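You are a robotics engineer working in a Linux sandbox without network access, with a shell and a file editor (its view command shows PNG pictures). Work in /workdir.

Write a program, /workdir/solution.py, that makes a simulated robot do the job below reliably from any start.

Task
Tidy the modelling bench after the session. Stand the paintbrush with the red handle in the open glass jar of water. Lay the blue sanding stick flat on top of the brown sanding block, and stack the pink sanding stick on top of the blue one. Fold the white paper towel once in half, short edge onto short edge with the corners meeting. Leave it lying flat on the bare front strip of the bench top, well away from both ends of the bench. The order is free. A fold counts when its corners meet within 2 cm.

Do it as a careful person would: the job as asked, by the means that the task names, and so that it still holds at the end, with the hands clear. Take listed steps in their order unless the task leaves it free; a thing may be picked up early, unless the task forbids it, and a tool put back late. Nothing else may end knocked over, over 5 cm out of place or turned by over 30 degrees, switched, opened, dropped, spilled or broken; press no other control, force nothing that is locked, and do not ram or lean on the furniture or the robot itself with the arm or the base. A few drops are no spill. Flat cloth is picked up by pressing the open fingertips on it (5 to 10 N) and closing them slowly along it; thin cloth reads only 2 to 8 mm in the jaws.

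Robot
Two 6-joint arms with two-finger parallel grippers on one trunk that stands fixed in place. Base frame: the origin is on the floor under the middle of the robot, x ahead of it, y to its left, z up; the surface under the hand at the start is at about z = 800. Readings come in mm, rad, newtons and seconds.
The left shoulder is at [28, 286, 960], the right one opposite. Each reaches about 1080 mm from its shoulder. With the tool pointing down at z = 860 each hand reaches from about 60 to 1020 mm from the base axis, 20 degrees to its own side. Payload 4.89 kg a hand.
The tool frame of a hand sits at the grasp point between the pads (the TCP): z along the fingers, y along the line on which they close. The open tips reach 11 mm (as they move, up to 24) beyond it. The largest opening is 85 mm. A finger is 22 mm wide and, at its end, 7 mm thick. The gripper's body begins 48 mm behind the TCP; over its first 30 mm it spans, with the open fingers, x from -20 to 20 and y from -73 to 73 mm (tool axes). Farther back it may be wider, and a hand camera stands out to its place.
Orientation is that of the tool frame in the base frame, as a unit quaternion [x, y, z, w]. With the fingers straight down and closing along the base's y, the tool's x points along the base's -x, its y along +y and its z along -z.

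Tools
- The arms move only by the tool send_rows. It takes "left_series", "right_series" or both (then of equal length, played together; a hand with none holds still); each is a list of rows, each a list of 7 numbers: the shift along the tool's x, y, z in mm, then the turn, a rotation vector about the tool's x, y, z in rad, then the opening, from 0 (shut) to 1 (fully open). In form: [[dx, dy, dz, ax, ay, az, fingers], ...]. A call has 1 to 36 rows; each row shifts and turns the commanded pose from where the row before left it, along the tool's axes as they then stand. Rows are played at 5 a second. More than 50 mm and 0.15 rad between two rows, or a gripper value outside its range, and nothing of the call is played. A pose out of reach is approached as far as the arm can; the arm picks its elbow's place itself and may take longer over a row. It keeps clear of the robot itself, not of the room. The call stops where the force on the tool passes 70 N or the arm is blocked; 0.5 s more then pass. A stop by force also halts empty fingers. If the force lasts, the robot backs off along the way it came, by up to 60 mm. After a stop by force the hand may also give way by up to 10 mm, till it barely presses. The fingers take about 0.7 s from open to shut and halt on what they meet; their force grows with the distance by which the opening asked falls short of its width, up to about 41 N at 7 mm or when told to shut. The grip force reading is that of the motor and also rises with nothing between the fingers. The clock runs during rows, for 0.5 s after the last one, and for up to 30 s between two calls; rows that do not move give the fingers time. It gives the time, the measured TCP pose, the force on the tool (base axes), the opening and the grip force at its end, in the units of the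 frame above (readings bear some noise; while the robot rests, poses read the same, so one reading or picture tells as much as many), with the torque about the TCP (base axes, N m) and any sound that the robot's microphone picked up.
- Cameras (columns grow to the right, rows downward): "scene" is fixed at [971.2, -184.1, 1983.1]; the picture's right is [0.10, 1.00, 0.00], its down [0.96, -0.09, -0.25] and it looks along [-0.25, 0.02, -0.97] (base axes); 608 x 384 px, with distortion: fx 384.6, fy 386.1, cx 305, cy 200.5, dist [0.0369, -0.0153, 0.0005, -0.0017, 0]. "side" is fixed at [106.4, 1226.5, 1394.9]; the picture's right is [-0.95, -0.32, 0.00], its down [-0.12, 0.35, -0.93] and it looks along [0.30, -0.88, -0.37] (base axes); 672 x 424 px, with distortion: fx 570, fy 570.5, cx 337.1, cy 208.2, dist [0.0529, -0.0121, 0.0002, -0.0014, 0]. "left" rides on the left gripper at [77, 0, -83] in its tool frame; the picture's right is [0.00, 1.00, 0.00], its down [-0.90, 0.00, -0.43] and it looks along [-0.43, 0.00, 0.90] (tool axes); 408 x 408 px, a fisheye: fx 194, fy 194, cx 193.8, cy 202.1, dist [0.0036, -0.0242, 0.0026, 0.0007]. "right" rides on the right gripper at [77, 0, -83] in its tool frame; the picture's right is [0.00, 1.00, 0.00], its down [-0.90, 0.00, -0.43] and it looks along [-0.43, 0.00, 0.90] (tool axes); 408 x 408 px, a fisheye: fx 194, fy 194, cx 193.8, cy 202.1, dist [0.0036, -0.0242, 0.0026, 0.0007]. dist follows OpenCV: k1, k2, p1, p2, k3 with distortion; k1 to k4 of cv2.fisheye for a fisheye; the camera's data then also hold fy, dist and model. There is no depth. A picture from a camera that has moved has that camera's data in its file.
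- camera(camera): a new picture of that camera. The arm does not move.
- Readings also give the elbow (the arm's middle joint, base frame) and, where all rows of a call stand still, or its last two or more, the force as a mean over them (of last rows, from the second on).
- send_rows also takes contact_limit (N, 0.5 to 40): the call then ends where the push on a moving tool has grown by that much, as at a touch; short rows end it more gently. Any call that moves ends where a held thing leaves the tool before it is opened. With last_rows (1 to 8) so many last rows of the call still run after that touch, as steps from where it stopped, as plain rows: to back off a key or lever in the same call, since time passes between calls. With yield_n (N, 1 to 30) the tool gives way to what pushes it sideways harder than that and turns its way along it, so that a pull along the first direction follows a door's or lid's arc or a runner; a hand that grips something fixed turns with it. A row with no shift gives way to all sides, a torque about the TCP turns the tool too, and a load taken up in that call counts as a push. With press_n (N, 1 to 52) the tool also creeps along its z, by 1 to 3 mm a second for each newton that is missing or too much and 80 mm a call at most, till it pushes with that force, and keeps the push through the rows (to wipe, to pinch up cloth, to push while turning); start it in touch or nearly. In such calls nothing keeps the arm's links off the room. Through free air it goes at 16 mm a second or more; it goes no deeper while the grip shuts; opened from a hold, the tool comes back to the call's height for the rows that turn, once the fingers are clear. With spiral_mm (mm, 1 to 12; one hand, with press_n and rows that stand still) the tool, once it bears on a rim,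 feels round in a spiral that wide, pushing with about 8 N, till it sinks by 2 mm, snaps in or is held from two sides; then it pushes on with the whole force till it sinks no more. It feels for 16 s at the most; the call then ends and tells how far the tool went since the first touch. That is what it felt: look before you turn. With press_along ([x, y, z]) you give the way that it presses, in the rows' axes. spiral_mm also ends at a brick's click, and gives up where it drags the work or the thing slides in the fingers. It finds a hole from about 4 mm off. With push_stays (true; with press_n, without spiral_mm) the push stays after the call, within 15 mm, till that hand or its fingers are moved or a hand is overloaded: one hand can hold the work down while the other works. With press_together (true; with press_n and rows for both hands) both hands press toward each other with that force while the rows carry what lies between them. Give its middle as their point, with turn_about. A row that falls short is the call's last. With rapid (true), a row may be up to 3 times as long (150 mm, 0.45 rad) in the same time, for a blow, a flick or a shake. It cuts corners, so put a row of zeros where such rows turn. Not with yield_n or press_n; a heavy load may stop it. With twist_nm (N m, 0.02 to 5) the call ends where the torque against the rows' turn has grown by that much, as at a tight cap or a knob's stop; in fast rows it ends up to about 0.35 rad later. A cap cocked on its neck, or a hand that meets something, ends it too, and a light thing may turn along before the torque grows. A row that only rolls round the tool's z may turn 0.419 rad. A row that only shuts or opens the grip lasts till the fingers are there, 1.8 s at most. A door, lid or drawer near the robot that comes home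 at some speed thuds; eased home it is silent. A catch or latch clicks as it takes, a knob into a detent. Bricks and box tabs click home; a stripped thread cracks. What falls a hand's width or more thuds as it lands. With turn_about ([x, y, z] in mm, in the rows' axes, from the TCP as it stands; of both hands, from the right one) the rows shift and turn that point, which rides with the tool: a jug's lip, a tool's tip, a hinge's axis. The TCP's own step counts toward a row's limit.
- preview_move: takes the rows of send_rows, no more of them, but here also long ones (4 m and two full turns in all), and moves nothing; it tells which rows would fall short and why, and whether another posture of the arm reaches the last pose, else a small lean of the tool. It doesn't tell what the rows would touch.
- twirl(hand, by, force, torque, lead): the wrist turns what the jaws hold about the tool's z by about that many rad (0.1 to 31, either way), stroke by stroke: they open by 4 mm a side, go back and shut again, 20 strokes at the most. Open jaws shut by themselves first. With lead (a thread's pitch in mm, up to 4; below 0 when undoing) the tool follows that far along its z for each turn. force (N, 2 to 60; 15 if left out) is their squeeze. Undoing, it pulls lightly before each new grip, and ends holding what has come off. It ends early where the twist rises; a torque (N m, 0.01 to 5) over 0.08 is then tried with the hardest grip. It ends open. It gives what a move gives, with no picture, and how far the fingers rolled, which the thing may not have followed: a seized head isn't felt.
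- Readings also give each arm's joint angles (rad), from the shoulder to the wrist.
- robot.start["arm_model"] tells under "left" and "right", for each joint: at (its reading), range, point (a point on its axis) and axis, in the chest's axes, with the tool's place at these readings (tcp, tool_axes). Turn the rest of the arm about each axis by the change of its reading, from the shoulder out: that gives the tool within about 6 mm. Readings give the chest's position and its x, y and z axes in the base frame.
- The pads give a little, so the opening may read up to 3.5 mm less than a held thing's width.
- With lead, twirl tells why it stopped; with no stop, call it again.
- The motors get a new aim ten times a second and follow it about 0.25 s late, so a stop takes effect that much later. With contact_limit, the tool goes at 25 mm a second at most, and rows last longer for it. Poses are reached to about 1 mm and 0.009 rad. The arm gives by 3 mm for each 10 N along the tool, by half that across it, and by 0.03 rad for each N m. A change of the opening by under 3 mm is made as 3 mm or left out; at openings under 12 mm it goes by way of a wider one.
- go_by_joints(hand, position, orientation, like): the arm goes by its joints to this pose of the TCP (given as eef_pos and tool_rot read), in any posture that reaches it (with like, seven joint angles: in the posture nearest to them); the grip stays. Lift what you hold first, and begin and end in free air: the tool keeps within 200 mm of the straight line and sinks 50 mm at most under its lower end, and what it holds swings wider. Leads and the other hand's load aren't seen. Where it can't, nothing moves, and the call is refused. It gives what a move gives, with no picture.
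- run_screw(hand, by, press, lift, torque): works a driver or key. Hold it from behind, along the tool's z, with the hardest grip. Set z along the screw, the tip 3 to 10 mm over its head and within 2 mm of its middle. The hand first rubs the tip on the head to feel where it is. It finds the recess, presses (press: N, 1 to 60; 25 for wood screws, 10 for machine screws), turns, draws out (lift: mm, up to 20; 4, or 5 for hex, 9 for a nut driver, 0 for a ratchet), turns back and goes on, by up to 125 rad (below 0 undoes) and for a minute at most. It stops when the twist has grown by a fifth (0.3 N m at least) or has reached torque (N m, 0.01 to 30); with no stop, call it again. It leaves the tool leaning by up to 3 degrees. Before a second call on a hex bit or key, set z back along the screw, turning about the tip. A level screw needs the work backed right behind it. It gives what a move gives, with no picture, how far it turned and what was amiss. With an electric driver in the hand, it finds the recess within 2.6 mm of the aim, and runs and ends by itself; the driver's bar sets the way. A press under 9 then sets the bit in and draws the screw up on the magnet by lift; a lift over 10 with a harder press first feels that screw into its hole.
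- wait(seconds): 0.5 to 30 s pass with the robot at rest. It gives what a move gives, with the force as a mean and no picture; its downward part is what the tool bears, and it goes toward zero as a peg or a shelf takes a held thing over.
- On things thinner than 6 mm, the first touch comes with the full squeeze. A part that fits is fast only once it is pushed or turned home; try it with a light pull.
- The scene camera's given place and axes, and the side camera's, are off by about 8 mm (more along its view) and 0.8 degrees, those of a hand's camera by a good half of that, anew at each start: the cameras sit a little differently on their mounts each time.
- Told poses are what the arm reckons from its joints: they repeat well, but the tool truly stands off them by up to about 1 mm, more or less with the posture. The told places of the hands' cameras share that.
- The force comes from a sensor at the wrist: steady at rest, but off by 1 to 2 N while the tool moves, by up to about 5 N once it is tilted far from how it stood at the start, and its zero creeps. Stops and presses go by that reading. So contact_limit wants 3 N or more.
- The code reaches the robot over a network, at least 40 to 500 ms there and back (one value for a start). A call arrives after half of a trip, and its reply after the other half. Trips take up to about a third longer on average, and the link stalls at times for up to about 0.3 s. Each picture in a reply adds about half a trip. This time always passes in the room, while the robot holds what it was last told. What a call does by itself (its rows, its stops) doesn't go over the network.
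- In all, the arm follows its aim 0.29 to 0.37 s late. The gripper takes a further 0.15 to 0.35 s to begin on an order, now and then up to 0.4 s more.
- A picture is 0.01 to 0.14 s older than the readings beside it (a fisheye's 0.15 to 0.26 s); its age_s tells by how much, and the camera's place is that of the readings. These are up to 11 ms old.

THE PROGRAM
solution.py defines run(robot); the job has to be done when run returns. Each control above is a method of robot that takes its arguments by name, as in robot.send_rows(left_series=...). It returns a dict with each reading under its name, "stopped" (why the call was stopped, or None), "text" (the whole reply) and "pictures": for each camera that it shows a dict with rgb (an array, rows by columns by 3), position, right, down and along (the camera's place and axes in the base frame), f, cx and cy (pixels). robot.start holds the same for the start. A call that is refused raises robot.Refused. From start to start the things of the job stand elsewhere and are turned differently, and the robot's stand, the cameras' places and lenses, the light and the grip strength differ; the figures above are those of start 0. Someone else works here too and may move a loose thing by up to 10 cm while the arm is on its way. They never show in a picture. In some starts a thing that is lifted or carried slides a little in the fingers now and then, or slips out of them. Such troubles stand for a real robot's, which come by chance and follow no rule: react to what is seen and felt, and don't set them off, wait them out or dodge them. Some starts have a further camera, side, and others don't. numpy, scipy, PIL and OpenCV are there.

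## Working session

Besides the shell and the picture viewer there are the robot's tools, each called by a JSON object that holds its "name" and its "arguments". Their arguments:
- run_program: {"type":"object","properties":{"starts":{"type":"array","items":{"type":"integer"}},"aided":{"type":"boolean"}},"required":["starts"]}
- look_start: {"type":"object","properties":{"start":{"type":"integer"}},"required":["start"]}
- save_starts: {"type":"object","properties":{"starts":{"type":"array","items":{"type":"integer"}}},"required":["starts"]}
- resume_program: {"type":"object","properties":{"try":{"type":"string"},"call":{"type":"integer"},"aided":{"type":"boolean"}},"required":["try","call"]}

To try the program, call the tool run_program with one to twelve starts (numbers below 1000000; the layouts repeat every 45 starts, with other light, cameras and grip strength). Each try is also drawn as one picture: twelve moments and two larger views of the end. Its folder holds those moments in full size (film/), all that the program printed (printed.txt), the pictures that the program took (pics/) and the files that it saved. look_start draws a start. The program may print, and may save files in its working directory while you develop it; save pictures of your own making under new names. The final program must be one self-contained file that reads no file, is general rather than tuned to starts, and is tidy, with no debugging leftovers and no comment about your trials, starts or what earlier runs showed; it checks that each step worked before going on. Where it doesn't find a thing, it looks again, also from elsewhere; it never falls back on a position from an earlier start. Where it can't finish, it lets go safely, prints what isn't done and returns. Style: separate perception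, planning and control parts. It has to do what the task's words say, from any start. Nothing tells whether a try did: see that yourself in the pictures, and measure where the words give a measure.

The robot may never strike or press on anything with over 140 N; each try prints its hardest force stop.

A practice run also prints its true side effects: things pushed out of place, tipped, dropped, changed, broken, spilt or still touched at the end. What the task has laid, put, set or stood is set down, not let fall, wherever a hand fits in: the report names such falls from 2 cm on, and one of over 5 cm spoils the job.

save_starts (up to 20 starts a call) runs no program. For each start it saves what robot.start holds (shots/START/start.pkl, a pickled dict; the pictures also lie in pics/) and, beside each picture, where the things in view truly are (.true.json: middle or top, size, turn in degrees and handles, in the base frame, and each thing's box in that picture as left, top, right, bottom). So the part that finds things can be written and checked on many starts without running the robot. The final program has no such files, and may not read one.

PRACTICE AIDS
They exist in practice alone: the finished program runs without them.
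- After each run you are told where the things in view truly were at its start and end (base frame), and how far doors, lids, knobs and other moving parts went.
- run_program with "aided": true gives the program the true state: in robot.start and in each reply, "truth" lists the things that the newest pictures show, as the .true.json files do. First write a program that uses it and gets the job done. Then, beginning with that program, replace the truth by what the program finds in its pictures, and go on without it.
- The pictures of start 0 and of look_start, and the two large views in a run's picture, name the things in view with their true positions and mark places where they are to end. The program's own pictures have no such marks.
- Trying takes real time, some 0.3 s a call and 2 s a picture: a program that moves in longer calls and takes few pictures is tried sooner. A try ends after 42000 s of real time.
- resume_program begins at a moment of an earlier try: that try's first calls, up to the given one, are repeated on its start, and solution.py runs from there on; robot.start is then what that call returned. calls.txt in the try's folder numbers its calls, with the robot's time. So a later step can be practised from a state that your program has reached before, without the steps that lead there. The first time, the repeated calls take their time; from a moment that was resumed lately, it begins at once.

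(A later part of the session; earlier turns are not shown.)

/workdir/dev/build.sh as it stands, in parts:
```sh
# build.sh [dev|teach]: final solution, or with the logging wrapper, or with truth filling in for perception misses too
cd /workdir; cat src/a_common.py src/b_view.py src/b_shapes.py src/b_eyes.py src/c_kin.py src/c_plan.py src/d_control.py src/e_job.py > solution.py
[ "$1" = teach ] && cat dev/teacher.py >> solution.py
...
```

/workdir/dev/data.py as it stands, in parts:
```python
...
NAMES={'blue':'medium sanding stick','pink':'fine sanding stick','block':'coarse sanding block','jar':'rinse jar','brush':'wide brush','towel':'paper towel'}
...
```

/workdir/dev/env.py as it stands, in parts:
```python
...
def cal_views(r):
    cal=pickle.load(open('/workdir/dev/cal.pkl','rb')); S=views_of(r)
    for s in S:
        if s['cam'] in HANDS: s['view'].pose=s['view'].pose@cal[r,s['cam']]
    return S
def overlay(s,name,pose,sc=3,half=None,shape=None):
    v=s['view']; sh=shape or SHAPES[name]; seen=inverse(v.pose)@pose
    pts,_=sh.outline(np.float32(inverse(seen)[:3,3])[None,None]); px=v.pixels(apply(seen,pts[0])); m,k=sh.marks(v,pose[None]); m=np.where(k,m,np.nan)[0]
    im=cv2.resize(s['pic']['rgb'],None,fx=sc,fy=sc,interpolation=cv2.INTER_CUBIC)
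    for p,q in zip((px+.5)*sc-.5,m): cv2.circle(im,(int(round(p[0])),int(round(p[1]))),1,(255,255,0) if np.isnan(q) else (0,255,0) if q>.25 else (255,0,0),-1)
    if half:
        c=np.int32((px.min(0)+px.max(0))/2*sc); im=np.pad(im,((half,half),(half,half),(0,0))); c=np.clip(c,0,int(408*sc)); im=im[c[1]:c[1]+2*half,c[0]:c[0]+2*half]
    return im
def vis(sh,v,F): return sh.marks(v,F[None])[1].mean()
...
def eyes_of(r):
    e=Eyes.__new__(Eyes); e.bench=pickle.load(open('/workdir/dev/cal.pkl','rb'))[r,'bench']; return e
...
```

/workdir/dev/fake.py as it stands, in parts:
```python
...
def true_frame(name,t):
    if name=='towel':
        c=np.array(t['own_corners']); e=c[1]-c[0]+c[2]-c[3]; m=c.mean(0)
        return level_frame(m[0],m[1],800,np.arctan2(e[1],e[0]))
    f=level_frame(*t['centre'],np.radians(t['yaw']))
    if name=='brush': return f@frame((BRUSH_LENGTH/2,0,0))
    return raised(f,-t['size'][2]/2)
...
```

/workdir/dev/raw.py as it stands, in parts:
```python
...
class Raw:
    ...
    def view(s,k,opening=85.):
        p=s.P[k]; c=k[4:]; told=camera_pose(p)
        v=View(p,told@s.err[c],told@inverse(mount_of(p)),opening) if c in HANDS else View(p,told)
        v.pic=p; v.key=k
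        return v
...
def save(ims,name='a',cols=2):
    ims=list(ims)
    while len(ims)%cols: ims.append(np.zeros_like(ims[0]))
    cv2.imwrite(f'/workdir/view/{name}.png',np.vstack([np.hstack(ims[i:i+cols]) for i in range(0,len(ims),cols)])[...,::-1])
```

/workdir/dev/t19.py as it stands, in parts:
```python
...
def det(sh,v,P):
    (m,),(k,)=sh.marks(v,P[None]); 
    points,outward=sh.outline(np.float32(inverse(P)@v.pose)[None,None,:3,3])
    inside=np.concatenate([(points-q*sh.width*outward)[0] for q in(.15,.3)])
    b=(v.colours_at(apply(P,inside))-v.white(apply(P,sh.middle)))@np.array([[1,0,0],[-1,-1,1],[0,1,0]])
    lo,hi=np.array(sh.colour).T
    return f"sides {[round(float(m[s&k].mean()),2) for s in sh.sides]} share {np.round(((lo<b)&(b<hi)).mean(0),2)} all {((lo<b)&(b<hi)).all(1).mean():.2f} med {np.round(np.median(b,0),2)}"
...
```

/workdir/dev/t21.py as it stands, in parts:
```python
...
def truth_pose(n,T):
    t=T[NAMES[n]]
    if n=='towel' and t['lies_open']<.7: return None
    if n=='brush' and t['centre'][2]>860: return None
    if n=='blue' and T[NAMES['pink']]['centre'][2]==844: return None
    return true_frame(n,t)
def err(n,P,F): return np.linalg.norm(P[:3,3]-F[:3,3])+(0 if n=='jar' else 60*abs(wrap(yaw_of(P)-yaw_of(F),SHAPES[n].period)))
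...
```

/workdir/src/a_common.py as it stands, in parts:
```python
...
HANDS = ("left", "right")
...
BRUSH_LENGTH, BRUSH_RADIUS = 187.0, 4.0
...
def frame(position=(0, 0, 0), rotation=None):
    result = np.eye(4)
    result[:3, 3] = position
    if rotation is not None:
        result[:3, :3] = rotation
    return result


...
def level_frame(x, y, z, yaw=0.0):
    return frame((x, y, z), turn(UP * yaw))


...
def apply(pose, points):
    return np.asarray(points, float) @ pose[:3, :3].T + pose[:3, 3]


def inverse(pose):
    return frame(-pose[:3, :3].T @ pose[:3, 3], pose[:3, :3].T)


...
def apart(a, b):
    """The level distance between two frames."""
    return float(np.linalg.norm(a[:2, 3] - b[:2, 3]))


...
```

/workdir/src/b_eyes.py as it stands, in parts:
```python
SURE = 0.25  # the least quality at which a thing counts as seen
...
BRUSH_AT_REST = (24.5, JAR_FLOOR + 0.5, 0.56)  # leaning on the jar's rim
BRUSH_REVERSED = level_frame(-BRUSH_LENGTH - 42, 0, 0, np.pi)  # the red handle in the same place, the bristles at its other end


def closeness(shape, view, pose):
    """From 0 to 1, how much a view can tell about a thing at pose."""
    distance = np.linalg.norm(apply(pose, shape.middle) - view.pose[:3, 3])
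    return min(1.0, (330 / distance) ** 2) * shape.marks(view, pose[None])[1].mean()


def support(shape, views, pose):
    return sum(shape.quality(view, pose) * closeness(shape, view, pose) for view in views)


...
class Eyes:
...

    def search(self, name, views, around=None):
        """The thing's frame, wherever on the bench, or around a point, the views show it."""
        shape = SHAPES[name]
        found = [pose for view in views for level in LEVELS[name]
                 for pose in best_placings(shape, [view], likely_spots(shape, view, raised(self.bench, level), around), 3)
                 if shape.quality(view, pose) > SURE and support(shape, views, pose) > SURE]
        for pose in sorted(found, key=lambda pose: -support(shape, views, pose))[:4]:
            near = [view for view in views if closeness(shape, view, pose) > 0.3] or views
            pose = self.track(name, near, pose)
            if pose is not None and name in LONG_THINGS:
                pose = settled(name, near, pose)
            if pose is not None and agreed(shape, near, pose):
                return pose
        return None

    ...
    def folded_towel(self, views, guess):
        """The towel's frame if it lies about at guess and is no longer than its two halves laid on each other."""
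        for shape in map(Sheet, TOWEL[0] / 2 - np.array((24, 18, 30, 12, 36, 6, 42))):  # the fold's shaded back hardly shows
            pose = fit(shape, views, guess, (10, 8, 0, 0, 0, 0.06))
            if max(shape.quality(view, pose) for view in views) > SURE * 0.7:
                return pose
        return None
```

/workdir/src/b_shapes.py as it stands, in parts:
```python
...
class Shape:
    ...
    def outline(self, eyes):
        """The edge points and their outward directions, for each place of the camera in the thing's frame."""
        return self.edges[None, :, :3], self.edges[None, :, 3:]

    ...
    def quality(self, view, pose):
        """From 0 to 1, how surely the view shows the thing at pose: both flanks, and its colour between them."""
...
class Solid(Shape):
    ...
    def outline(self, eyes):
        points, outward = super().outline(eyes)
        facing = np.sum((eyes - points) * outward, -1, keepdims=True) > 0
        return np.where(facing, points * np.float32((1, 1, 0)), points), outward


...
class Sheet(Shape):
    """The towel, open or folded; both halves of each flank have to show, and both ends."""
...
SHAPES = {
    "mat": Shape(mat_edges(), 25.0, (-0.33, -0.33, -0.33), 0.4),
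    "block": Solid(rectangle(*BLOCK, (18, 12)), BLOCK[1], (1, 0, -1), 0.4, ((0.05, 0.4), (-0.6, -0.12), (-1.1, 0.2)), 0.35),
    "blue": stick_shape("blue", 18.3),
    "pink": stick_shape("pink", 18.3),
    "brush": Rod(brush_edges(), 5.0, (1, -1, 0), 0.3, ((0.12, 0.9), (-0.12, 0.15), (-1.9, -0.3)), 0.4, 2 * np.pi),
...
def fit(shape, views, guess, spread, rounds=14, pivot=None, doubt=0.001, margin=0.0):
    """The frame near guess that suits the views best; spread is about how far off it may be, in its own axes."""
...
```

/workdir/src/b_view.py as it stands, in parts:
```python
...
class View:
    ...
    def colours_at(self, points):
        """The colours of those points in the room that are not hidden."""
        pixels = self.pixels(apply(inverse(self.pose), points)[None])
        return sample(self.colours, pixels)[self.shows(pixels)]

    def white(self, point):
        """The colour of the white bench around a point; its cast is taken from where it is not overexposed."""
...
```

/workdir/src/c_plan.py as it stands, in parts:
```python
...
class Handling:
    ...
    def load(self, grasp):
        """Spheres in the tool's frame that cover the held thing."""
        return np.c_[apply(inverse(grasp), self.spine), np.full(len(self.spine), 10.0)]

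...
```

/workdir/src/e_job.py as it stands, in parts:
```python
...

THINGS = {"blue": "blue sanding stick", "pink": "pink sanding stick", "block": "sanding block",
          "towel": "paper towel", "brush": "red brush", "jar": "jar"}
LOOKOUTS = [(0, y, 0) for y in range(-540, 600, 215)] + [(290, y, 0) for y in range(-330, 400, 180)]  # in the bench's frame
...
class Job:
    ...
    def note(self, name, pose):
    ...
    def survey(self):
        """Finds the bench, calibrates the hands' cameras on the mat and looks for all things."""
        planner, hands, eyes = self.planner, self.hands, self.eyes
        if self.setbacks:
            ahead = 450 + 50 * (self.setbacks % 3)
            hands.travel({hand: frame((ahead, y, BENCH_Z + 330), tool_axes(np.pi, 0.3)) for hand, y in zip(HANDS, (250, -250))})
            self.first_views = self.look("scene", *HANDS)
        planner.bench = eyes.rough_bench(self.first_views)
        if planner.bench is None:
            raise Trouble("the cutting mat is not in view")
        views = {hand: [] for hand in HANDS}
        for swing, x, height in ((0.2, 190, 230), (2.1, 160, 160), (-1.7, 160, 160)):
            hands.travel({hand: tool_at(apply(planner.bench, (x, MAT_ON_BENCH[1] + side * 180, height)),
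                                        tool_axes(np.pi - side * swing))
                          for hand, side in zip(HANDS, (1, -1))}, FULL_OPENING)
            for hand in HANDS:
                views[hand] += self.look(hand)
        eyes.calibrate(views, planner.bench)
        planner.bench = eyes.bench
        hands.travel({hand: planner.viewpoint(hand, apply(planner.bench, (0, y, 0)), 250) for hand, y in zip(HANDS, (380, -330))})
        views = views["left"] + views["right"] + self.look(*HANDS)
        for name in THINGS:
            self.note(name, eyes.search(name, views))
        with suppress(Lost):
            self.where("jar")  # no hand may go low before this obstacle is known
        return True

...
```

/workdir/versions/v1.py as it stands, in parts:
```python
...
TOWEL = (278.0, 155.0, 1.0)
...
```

```bash
cd /workdir/dev; cat > t58.py <<'E'
# pairs of views as the job takes them: open towel confirm, folded check; right and wrong hypotheses
from raw import *
from multiprocessing import Pool
cal=pickle.load(open('cal.pkl','rb')); rs=[r for r in sorted({k[0] for k in cal}) if glob.glob(f'/workdir/keep/{r}/*.png') or glob.glob(f'/workdir/runs/{r}/pics/*.png')]
def pairs(r):
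    S=[s for s in cal_views(r) if s['cam'] in HANDS and s['i']>0]; k=8; o=[]
    while k<len(S)-1:
        a,b=S[k],S[k+1]; k+=1
        both=a['cam']!=b['cam'] and b['i']==a['i']+1
        insp=a['cam']==b['cam'] and b['i']==a['i']+2 and min(x['state'][x['cam']+'_grip_width'] for x in(a,b))>80
        if not(both or insp): continue
        k+=1; t=b['truth'].get('paper towel')
        if not t or 'own_corners' not in t: continue
        c=np.array(t['own_corners']); gap=max(np.linalg.norm(c[0]-c[1]),np.linalg.norm(c[2]-c[3]))
        F=true_frame('towel',t) if gap>270 else level_frame(*t['centre'][:2],800)
        mid=(a['view'].tool[:3,3]+b['view'].tool[:3,3])/2
        if np.linalg.norm((mid-F[:3,3])[:2])<110: o.append((r,a['i'],'both' if both else 'insp',gap,F,[a['view'],b['view']],[a['pic'],b['pic']]))
    return o
if __name__=='__main__':
    with Pool(2) as p: O=sum(p.map(pairs,rs),[])
    for r,ks in (('024_start2044',[(('117_left','118_right'),70),(('153_right','155_right'),85)]),):
        R=Raw(r)
        for k,op in ks: V=[R.view(x,op) for x in k]; O.append((r,int(k[0][:3]),'both',13,level_frame(603,0,800),V,[v.pic for v in V]))
    R=Raw('024_start2051')
    for k in (('076_left','077_right'),('079_left','080_right')): V=[R.view(x,52) for x in k]; O.append((R.r,int(k[0][:3]),'both',278,level_frame(420,0,800,.061),V,[v.pic for v in V]))
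    pickle.dump(O,open('/tmp/towel_pairs.pkl','wb')); print(len(O),sum(o[3]>270 for o in O),sorted(int(o[3]) for o in O if o[3]<270))
E
time python t58.py
cat > t59.py <<'E'
from raw import *
O=pickle.load(open('/tmp/towel_pairs.pkl','rb')); np.set_printoptions(linewidth=200,suppress=True)
A=[];W=[];B=[]
for r,i,kind,gap,F,V,_ in O:
    def fq(G,l,Ls=(124,112)): 
        o=[]
        for L in Ls:
            sh=Sheet(L,l); P=fit(sh,V,G,(10,8,0,0,0,.06),margin=l); o.append([sh.quality(v,P) for v in V])
        return np.array(o)
    if gap>270:
        P=fit(SHAPES['towel'],V,F,(6,5,0,0,0,.05)); A.append([max(Sheet(278,l).quality(v,P) for v in V) for l in(0,3,5,7)]+list((inverse(F)@P)[:2,3]))
        q=[fq(F@frame((x,0,0)),8) for x in(-60,0,60)]; W.append([x.max() for x in q]+[x.min(1).max() for x in q])
    else:
        q=[fq(F@frame((12,0,0)),l) for l in(6,8,10)]; B.append([x.max() for x in q]+[x.min(1).max() for x in q]+[q[1][0].max(),q[1][0].min()])
        if B[-1][4]<.35: print(r,i,kind,round(gap),np.round(B[-1],2))
pc=[0,2,10,50,90,100]
print('open',len(A)); print(np.round(np.percentile(A,pc,axis=0),2)); print('folded on open'); print(np.round(np.percentile(W,pc,axis=0),2)); print('folded',len(B)); print(np.round(np.percentile(B,pc,axis=0),2))
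E
time python t59.py
```

```text
170 97 [4, 4, 5, 5, 5, 5, 5, 5, 5, 5, 6, 6, 6, 6, 6, 6, 6, 6, 6, 6, 6, 6, 6, 6, 6, 7, 7, 7, 7, 7, 7, 7, 7, 7, 7, 8, 8, 8, 8, 8, 8, 8, 8, 8, 8, 9, 9, 9, 9, 9, 9, 9, 9, 9, 10, 10, 10, 10, 12, 12, 13, 13, 14, 14, 14, 14, 15, 15, 15, 243, 243, 243, 243]
012_start2 69 insp 243 [0. 0. 0. 0. 0. 0. 0. 0.]
012_start2 73 insp 243 [0. 0. 0. 0. 0. 0. 0. 0.]
012_start2 77 both 243 [0.03 0.   0.   0.   0.   0.   0.   0.  ]
012_start2 80 both 243 [0.13 0.16 0.16 0.   0.   0.05 0.   0.  ]
020_start1052 87 both 10 [0.71 0.74 0.7  0.07 0.02 0.   0.74 0.  ]
020_start1052 126 insp 10 [0.62 0.62 0.72 0.3  0.28 0.33 0.62 0.28]
open 97
[[ 0.15  0.38  0.62  0.53 -2.2  -1.16]
 [ 0.32  0.5   0.62  0.61 -1.55 -1.09]
 [ 0.38  0.55  0.64  0.63 -1.09 -0.56]
 [ 0.5   0.63  0.72  0.74 -0.3   0.01]
 [ 0.64  0.73  0.77  0.78  0.57  0.72]
 [ 0.68  0.76  0.8   0.81  1.14  1.41]]
folded on open
[[0.   0.   0.   0.   0.   0.  ]
 [0.   0.   0.   0.   0.   0.  ]
 [0.   0.   0.   0.   0.   0.  ]
 [0.   0.   0.   0.   0.   0.  ]
 [0.01 0.06 0.41 0.   0.   0.27]
 [0.15 0.2  0.55 0.02 0.04 0.54]]
folded 73
[[0.   0.   0.   0.   0.   0.   0.   0.  ]
 [0.02 0.   0.   0.   0.   0.   0.   0.  ]
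 [0.52 0.58 0.62 0.35 0.49 0.47 0.47 0.28]
 [0.65 0.68 0.72 0.59 0.64 0.67 0.67 0.62]
 [0.74 0.76 0.78 0.7  0.71 0.76 0.76 0.71]
 [0.79 0.8  0.81 0.77 0.79 0.78 0.8  0.79]]
real	0m28.915s
user	0m41.655s
sys	0m5.211s

real	1m32.948s
user	1m21.749s
sys	0m11.366s
```

```bash
cd /workdir; python - <<'E'
p='src/b_eyes.py'; s=open(p).read()
old=s[s.index("        for shape in map(Sheet"):]
new='''        for lost in (15, 27):  # the fold takes up some length, and the layers never lie quite flush
            shape = Sheet(TOWEL[0] / 2 - lost, 8.0)
            pose = fit(shape, views, guess, (10, 8, 0, 0, 0, 0.06), margin=shape.leeway)
            if max(shape.quality(view, pose) for view in views) > SURE:
                return pose
        return None


'''
s=s.replace(old,new)
open(p,'w').write(s)
E
tail -c 200 src/b_eyes.py | cat -A | tail -4; tail -c 100 versions/v1.py >/dev/null; cat dev/build.sh
cd dev; cat > t60.py <<'E'
# survey search: old and new "agreed"
from raw import *
import env,t21
from multiprocessing import Pool
cal=pickle.load(open('cal.pkl','rb')); rs=[r for r in sorted({k[0] for k in cal}) if glob.glob(f'/workdir/keep/{r}/*.png') or glob.glob(f'/workdir/runs/{r}/pics/*.png')]
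old=env.agreed
def new(shape, views, pose):
    shown=[shape.quality(view, pose) > SURE / 2 for view in sorted(views,key=lambda view:-closeness(shape,view,pose))]
    return shown[0] and sum(shown)>=min(len(views),2)
def one(r):
    S=[s for s in cal_views(r) if s['cam'] in HANDS and s['i']>0]; e=eyes_of(r); V=[s['view'] for s in S[:8]]; o=[]
    for n in NAMES:
        F=t21.truth_pose(n,S[7]['truth']); res=[]
        for f in(old,new):
            env.agreed=f; P=e.search(n,V); res.append(None if P is None else round(t21.err(n,P,F),1))
            if n=='towel' and False: break
        q=sorted([(round(closeness(SHAPES[n],v,F),2),round(float(SHAPES[n].quality(v,fit(SHAPES[n],[v],F,(2,2,0,0,0,.01),8))),2)) for v in V if closeness(SHAPES[n],v,F)>.3])[::-1]
        if any(x is None or x>6 for x in res) or q[0][1]<.3: o.append(f'{r} {n} {res} {q}')
    return o
if __name__=='__main__':
    with Pool(2) as p:
        for o in p.imap(one,rs):
            for x in o: print(x.replace('np.float64',''),flush=True)
E
time python t60.py
```

```text
                return pose$
        return None$
$
$
# build.sh [dev|teach]: final solution, or with the logging wrapper, or with truth filling in for perception misses too
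cd /workdir; cat src/a_common.py src/b_view.py src/b_shapes.py src/b_eyes.py src/c_kin.py src/c_plan.py src/d_control.py src/e_job.py > solution.py
[ "$1" = teach ] && cat dev/teacher.py >> solution.py
[ -n "$1" ] && cat dev/logger.py >> solution.py
[ -n "$2" ] && cat $2 >> solution.py
python -c "import ast;ast.parse(open('/workdir/solution.py').read())"
012_start2 towel [(1.4), None] [((0.85), 0.0), ((0.79), 0.0), ((0.72), 0.7), ((0.67), 0.74), ((0.56), 0.6), ((0.52), 0.71), ((0.45), 0.78), ((0.4), 0.51)]
012_start28 towel [(0.9), None] [((0.85), 0.0), ((0.73), 0.73), ((0.68), 0.7), ((0.65), 0.0), ((0.57), 0.72), ((0.54), 0.66), ((0.45), 0.74), ((0.41), 0.56)]
012_start5 towel [(1.4), None] [((0.84), 0.0), ((0.8), 0.0), ((0.68), 0.67), ((0.67), 0.7), ((0.55), 0.61), ((0.55), 0.51), ((0.45), 0.7), ((0.4), 0.49)]
019_start11 towel [(1.0), None] [((0.84), 0.0), ((0.81), 0.0), ((0.69), 0.7), ((0.67), 0.73), ((0.56), 0.67), ((0.55), 0.67), ((0.46), 0.74), ((0.4), 0.59)]
019_start14 towel [(1.0), None] [((0.87), 0.0), ((0.79), 0.0), ((0.68), 0.62), ((0.66), 0.59), ((0.59), 0.59), ((0.54), 0.49), ((0.47), 0.7), ((0.39), 0.43)]
019_start16 towel [(0.1), None] [((0.85), 0.0), ((0.77), 0.0), ((0.71), 0.72), ((0.69), 0.71), ((0.59), 0.62), ((0.53), 0.66), ((0.46), 0.69), ((0.4), 0.48)]
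019_start7 towel [(0.8), None] [((0.86), 0.61), ((0.79), 0.0), ((0.69), 0.63), ((0.66), 0.68), ((0.55), 0.62), ((0.55), 0.61), ((0.45), 0.7), ((0.4), 0.48)]
020_start1047 towel [(0.3), None] [((0.86), 0.0), ((0.7), 0.68), ((0.64), 0.0), ((0.63), 0.69), ((0.59), 0.63), ((0.55), 0.65), ((0.46), 0.68), ((0.4), 0.5)]
020_start1053 towel [(1.2), None] [((0.85), 0.0), ((0.7), 0.67), ((0.7), 0.0), ((0.62), 0.61), ((0.59), 0.65), ((0.55), 0.55), ((0.45), 0.63), ((0.41), 0.48)]
020_start1055 towel [(1.6), None] [((0.86), 0.0), ((0.81), 0.0), ((0.68), 0.71), ((0.68), 0.7), ((0.55), 0.64), ((0.54), 0.65), ((0.46), 0.73), ((0.4), 0.55)]
021_start1068 towel [(1.8), None] [((0.85), 0.0), ((0.79), 0.0), ((0.68), 0.67), ((0.64), 0.63), ((0.55), 0.69), ((0.52), 0.54), ((0.45), 0.69), ((0.39), 0.42)]
021_start1069 towel [(1.0), None] [((0.86), 0.0), ((0.86), 0.0), ((0.67), 0.71), ((0.66), 0.68), ((0.56), 0.6), ((0.52), 0.54), ((0.44), 0.7), ((0.39), 0.5)]
022_start1071 towel [(0.9), None] [((0.85), 0.0), ((0.83), 0.0), ((0.71), 0.74), ((0.67), 0.72), ((0.56), 0.67), ((0.55), 0.68), ((0.44), 0.74), ((0.41), 0.54)]
Still running in the background as job /tmp/bash_jobs.1000/eb156e218322 (pid 5919).
```

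```bash
kill -- -$(cat /tmp/bash_jobs.1000/eb156e218322/pid); cd /workdir; python - <<'E'
p='src/b_eyes.py'; s=open(p).read()
s=s.replace('''    def search(self, name, views, around=None):
        """The thing's frame, wherever on the bench, or around a point, the views show it."""
''','''    def search(self, name, views, around=None, taken=None):
        """The thing's frame, wherever on the bench, or around a point, the views show it; it is not at the frame taken."""
''')
s=s.replace('''                 if shape.quality(view, pose) > SURE and support(shape, views, pose) > SURE]
''','''                 if shape.quality(view, pose) > SURE and support(shape, views, pose) > SURE
                 and (taken is None or apart(pose, taken) > 25)]
''')
s=s.replace('''BRUSH_REVERSED = level_frame(-BRUSH_LENGTH - 42, 0, 0, np.pi)  # the red handle in the same place, the bristles at its other end
''','''BRUSH_HANDLE = frame((-114.5, 0, 0))  # the middle of its red part
BRUSH_REVERSED = BRUSH_HANDLE @ level_frame(0, 0, 0, np.pi) @ inverse(BRUSH_HANDLE)
''')
open(p,'w').write(s)
p='src/e_job.py'; s=open(p).read()
s=s.replace('''THINGS = {"blue": "blue sanding stick", "pink": "pink sanding stick", "block": "sanding block",
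          "towel": "paper towel", "brush": "red brush", "jar": "jar"}''','''THINGS = {"brush": "red brush", "jar": "jar", "towel": "paper towel",
          "block": "sanding block", "blue": "blue sanding stick", "pink": "pink sanding stick"}''')
s=s.replace('''        for name in THINGS:
            self.note(name, eyes.search(name, views))
''','''        for name in THINGS:
            # From afar, the brush's red handle can pass for the pink stick.
            handle = self.seen["brush"] @ BRUSH_HANDLE if name == "pink" and "brush" in self.seen else None
            self.note(name, eyes.search(name, views, taken=handle))
''')
open(p,'w').write(s)
E
cd dev; cat > t61.py <<'E'
# quality at the true pose in close views: the lower tail
from raw import *
import t21
from multiprocessing import Pool
cal=pickle.load(open('cal.pkl','rb')); rs=[r for r in sorted({k[0] for k in cal}) if glob.glob(f'/workdir/keep/{r}/*.png') or glob.glob(f'/workdir/runs/{r}/pics/*.png')]
def one(r):
    S=[s for s in cal_views(r) if s['cam'] in HANDS and s['i']>0]; o=[]
    for s in S[6:]:
        v=s['view']
        for n in ('blue','pink','block','brush','jar'):
            if NAMES[n] not in s['fresh']: continue
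            t=s['fresh'][NAMES[n]]; F=t21.truth_pose(n,s['truth'])
            if F is None or (t.get('tilt',0)>3 and n!='brush'): continue
            if n in('blue','pink') and min(abs(F[2,3]-z) for z in(800,832,840))>1.5: continue
            if n=='brush' and abs(F[2,3]-804)>3: continue
            sh=SHAPES[n]; c=apply(F,sh.middle)
            if np.linalg.norm(v.pose[:3,3]-c)>320 or np.linalg.norm((v.tool[:3,3]-c)[:2])>130 or vis(sh,v,F)<.5: continue
            P=fit(sh,[v],F,(3,3,0,0,0,.02*(n!='jar')),10)
            o.append((r,s['id'],s['cam'],n,float(sh.quality(v,P)),t21.err(n,P,F),float(np.linalg.norm(v.pose[:3,3]-c)),det(sh,v,P),ov_(s,n,P)if sh.quality(v,P)<.36 else None))
    return o
def ov_(s,n,P): return overlay(s,n,P,1.5,150)
if __name__=='__main__':
    with Pool(2) as p: O=sum(p.map(one,rs),[])
    pickle.dump(O,open('/tmp/t61.pkl','wb'))
    for n in ('blue','pink','block','brush','jar'):
        A=np.array([x[4:6] for x in O if x[3]==n]); print(n,len(A),np.round(np.percentile(A[:,0],[0,2,5,10,50]),2),np.round(np.percentile(A[:,1],[50,90,98,100]),1),(A[:,0]<.25).sum())
E
time python t61.py 2>&1 | tail
```

```text
blue 264 [0.  0.  0.  0.  0.7] [ 1.3  2.4 10.  13.5] 35
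pink 336 [0.   0.38 0.46 0.49 0.61] [1.3 2.3 2.7 5.6] 3
block 374 [0.   0.03 0.18 0.37 0.64] [1.6 2.6 3.1 3.4] 23
brush 167 [0.64 0.67 0.7  0.72 0.81] [1.2 2.1 2.6 2.9] 0
jar 294 [0.   0.   0.08 0.23 0.44] [1.  2.6 3.4 5.5] 32
real	0m37.970s
user	1m3.324s
sys	0m0.827s
```

```bash
cd /workdir/dev; cat > t62.py <<'E'
from raw import *
O=pickle.load(open('/tmp/t61.pkl','rb')); ims=[]
for n,cnt in (('blue',10),('pink',4),('block',11),('jar',11)):
    L=[x for x in O if x[3]==n and x[4]<.3]; L=[L[i] for i in np.unique(np.linspace(0,len(L)-1,min(cnt,len(L))).astype(int))]
    for x in L:
        im=np.ascontiguousarray(cv2.resize(x[8],(260,260))); cv2.putText(im,f"{len(ims)} {n} {x[0][9:]}:{x[1]} {x[4]:.2f}",(2,14),0,.45,(255,255,0),1); print(len(ims),x[7][:90]); ims.append(im)
save(ims,cols=6)
E
python t62.py
```

```text
0 sides [0.13, 0.36] share [0.   0.02 1.  ] all 0.00 med [ 0.18 -0.02 -0.49]
1 sides [-0.0, 0.96] share [0.   0.   0.93] all 0.00 med [ 0.19  0.01 -0.19]
2 sides [0.19, 0.31] share [0.   0.07 0.6 ] all 0.00 med [ 0.13  0.01 -0.25]
3 sides [0.01, 0.57] share [0.   0.03 0.98] all 0.00 med [ 0.18  0.01 -0.27]
4 sides [0.48, 0.24] share [0.   0.06 1.  ] all 0.00 med [ 0.18 -0.01 -0.49]
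5 sides [0.39, 0.5] share [0.   0.04 1.  ] all 0.00 med [ 0.12  0.01 -0.21]
6 sides [0.75, 0.05] share [0.08 0.16 1.  ] all 0.08 med [ 0.17  0.01 -0.35]
7 sides [0.33, 0.02] share [0.   0.17 1.  ] all 0.00 med [ 0.15 -0.01 -0.63]
8 sides [0.01, 0.46] share [0.09 0.35 0.86] all 0.00 med [ 0.15 -0.02 -0.69]
9 sides [0.38, 0.66] share [0.17 0.4  0.92] all 0.17 med [ 0.15  0.03 -0.22]
10 sides [0.01, 0.7] share [0.83 1.   0.86] all 0.69 med [ 0.18  0.03 -0.44]
11 sides [0.68, 0.06] share [0.96 0.95 0.84] all 0.79 med [ 0.2  -0.01 -0.54]
12 sides [-0.0, 0.66] share [0.93 1.   0.9 ] all 0.83 med [ 0.17 -0.   -0.41]
13 sides [0.06, 0.63] share [0.83 0.75 1.  ] all 0.75 med [ 0.19 -0.3  -0.35]
14 sides [0.67, 0.15] share [0.72 0.7  0.99] all 0.69 med [ 0.19 -0.3  -0.27]
15 sides [0.1, 0.62] share [0.73 0.7  0.99] all 0.69 med [ 0.2  -0.31 -0.35]
16 sides [0.63, 0.09] share [0.86 0.86 1.  ] all 0.86 med [ 0.19 -0.31 -0.31]
17 sides [0.65, 0.2] share [0.87 0.84 1.  ] all 0.84 med [ 0.22 -0.31 -0.46]
18 sides [0.15, 0.62] share [0.86 0.86 1.  ] all 0.86 med [ 0.2  -0.32 -0.44]
19 sides [0.26, 0.85] share [0.62 0.48 1.  ] all 0.47 med [ 0.18 -0.06 -0.37]
20 sides [0.26, 0.79] share [0.71 0.57 1.  ] all 0.57 med [ 0.2  -0.23 -0.42]
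21 sides [0.21, 0.69] share [0.76 0.69 1.  ] all 0.69 med [ 0.2  -0.32 -0.39]
22 sides [0.69, 0.01] share [0.87 0.86 0.99] all 0.85 med [ 0.21 -0.34 -0.49]
23 sides [0.07, 0.65] share [0.85 0.85 1.  ] all 0.85 med [ 0.2  -0.3  -0.43]
24 sides [0.39, 0.73] share [0.85 0.94 0.89] all 0.84 med [-0.04 -0.01 -0.4 ]
25 sides [0.76, 0.51] share [0.85 1.   0.56] all 0.50 med [-0.04  0.02 -0.2 ]
26 sides [0.74, 0.53] share [0.9  1.   0.55] all 0.49 med [-0.04  0.01 -0.24]
27 sides [0.7, 0.45] share [0.85 0.92 0.86] all 0.80 med [-0.03 -0.02 -0.39]
28 sides [0.82, 0.37] share [0.82 0.98 0.88] all 0.80 med [-0.04  0.01 -0.39]
29 sides [0.57, 0.83] share [1. 1. 1.] all 1.00 med [-0.04 -0.   -0.36]
30 sides [0.44, 0.66] share [0.86 0.92 0.9 ] all 0.85 med [-0.04 -0.   -0.32]
31 sides [0.82, 0.71] share [1. 1. 1.] all 1.00 med [-0.04 -0.01 -0.32]
32 sides [0.47, 0.76] share [0.84 1.   0.6 ] all 0.57 med [-0.04  0.01 -0.28]
33 sides [0.45, 0.6] share [0.82 0.94 0.9 ] all 0.82 med [-0.04 -0.01 -0.37]
34 sides [0.42, 0.66] share [0.88 0.9  0.88] all 0.85 med [-0.04 -0.01 -0.4 ]
```

View /workdir/view/a.png

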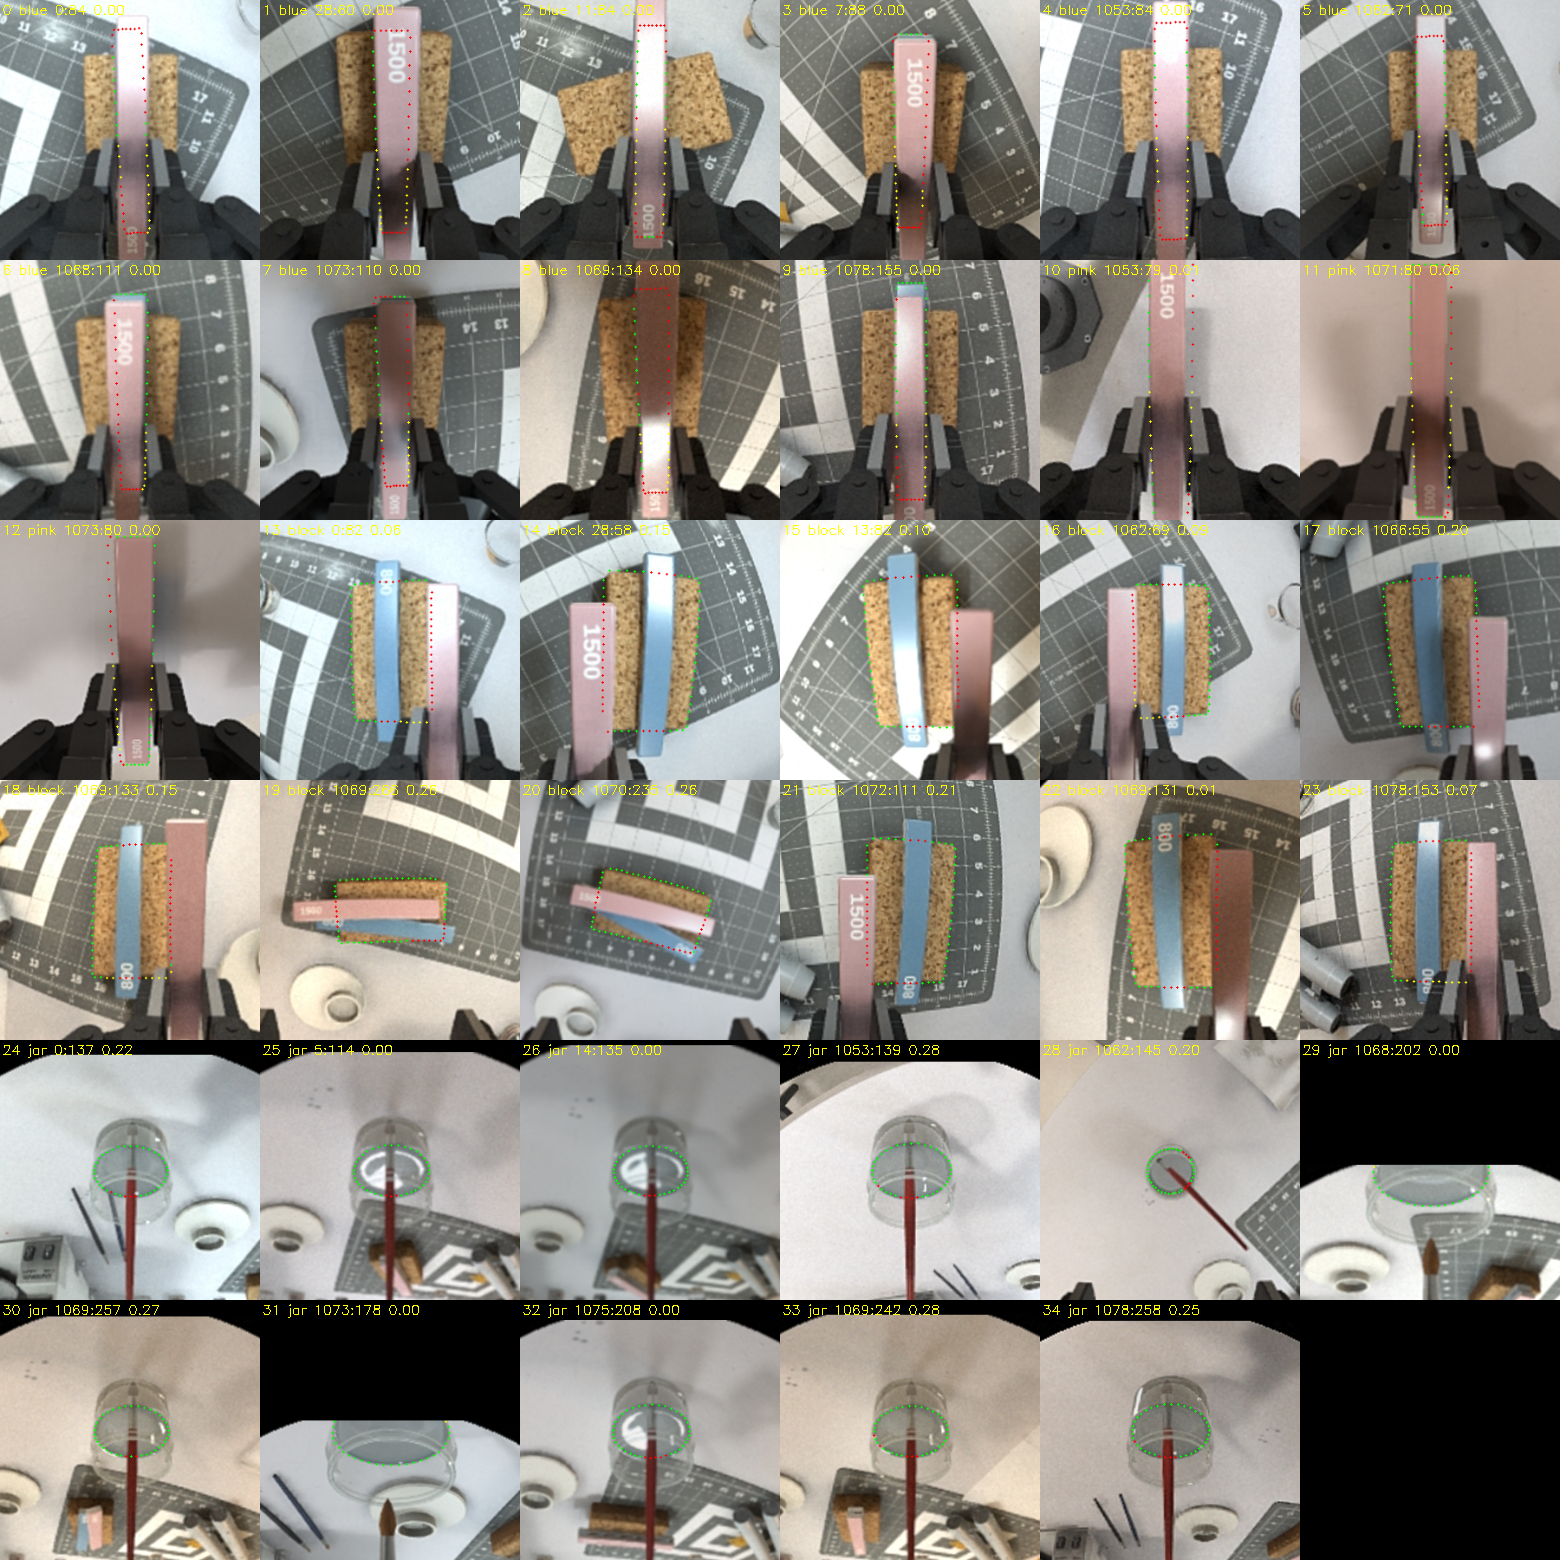

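```bash
cd /workdir/dev; cat > t63.py <<'E'
# the jar in the view that confirms it, and in inspection views
from raw import *
from multiprocessing import Pool
cal=pickle.load(open('cal.pkl','rb')); rs=[r for r in sorted({k[0] for k in cal}) if glob.glob(f'/workdir/keep/{r}/*.png') or glob.glob(f'/workdir/runs/{r}/pics/*.png')]
def one(r):
    S=[s for s in cal_views(r) if s['cam'] in HANDS and s['i']>0]; o=[]; sh=SHAPES['jar']
    for s in S:
        v=s['view']
        if 'rinse jar' not in s['fresh']: continue
        F=true_frame('jar',s['fresh']['rinse jar']); b=s['truth']['wide brush']['centre']
        d=np.linalg.norm(v.pose[:3,3]-F[:3,3])
        if d>420 or vis(sh,v,F)<.9: continue
        kind='in' if abs(b[2]-883)<3 else 'held' if b[2]>920 and np.linalg.norm(b[:2]-F[:2,3])<60 else 'free'
        P=fit(sh,[v],F,(3,3,0,0,0,0),10)
        points,outward=sh.outline(np.float32(inverse(P)@v.pose)[None,None,:3,3])
        inside=np.concatenate([(points-q*sh.width*outward)[0] for q in(.15,.3)])
        B=(v.colours_at(apply(P,inside))-v.white(apply(P,sh.middle)))@np.array([[1,0,0],[-1,-1,1],[0,1,0]])
        lo,hi=np.array(sh.colour).T; ok=((lo<B)&(B<hi)).all(1)
        o.append((r,s['id'],kind,float(sh.quality(v,P)),ok.mean(),B,overlay(s,'jar',P,2,100)))
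    return o
if __name__=='__main__':
    with Pool(2) as p: O=sum(p.map(one,rs),[])
    pickle.dump(O,open('/tmp/t63.pkl','wb'))
    for k in('free','held','in'):
        A=np.array([x[3:5] for x in O if x[2]==k]); print(k,len(A),np.round(np.percentile(A,[0,2,5,10,50],axis=0).T,2))
    L=sorted([x for x in O if x[2]!='in'],key=lambda x:x[4])[:16]
    for x in L: print(x[0][9:],x[1],x[2],round(x[3],2),round(x[4],2),'bright',np.round([(x[5][:,2]>t).mean() for t in(-.08,0,.08)],2),'med',np.round(np.median(x[5],0),3))
    save([x[6] for x in L],cols=8)
E
time python t63.py 2>&1 | tail -30
```

```text
free 302 [[0.   0.2  0.35 0.41 0.55]
 [0.57 0.68 0.83 0.96 1.  ]]
held 67 [[0.   0.1  0.34 0.43 0.58]
 [0.49 0.69 0.99 1.   1.  ]]
in 197 [[0.   0.   0.16 0.22 0.36]
 [0.29 0.57 0.76 0.79 0.81]]
1076 200 held 0.0 0.49 bright [0. 0. 0.] med [ 0.003 -0.005 -0.438]
1076 202 held 0.0 0.55 bright [0. 0. 0.] med [-0.032 -0.011 -0.42 ]
1059 98 free 0.0 0.57 bright [0.42 0.4  0.34] med [-0.048 -0.003 -0.191]
1066 63 free 0.33 0.6 bright [0.4  0.38 0.36] med [-0.051  0.012 -0.288]
1069 203 free 0.02 0.64 bright [0.21 0.15 0.11] med [-0.051  0.005 -0.287]
1069 195 free 0.0 0.66 bright [0.19 0.18 0.16] med [-0.054  0.005 -0.28 ]
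1069 197 free 0.04 0.66 bright [0.21 0.19 0.16] med [-0.051  0.003 -0.266]
1069 205 free 0.2 0.66 bright [0.19 0.16 0.15] med [-0.049 -0.005 -0.29 ]
1073 4 free 0.51 0.68 bright [0.32 0.29 0.22] med [-0.033 -0.007 -0.241]
1078 216 free 0.45 0.68 bright [0.32 0.31 0.31] med [-0.053  0.009 -0.228]
0 4 free 0.51 0.72 bright [0.28 0.25 0.24] med [-0.039 -0.003 -0.312]
1068 183 free 0.43 0.74 bright [0. 0. 0.] med [-0.05  -0.011 -0.472]
1067 155 free 0.56 0.76 bright [0.24 0.22 0.2 ] med [-0.038  0.002 -0.276]
1075 120 free 0.38 0.76 bright [0.24 0.15 0.12] med [-0.042 -0.001 -0.236]
1055 4 free 0.49 0.8 bright [0.2  0.18 0.15] med [-0.041 -0.006 -0.299]
1068 150 free 0.17 0.81 bright [0.19 0.15 0.11] med [-0.049 -0.001 -0.285]
real	0m28.165s
user	0m46.066s
sys	0m0.997s
```

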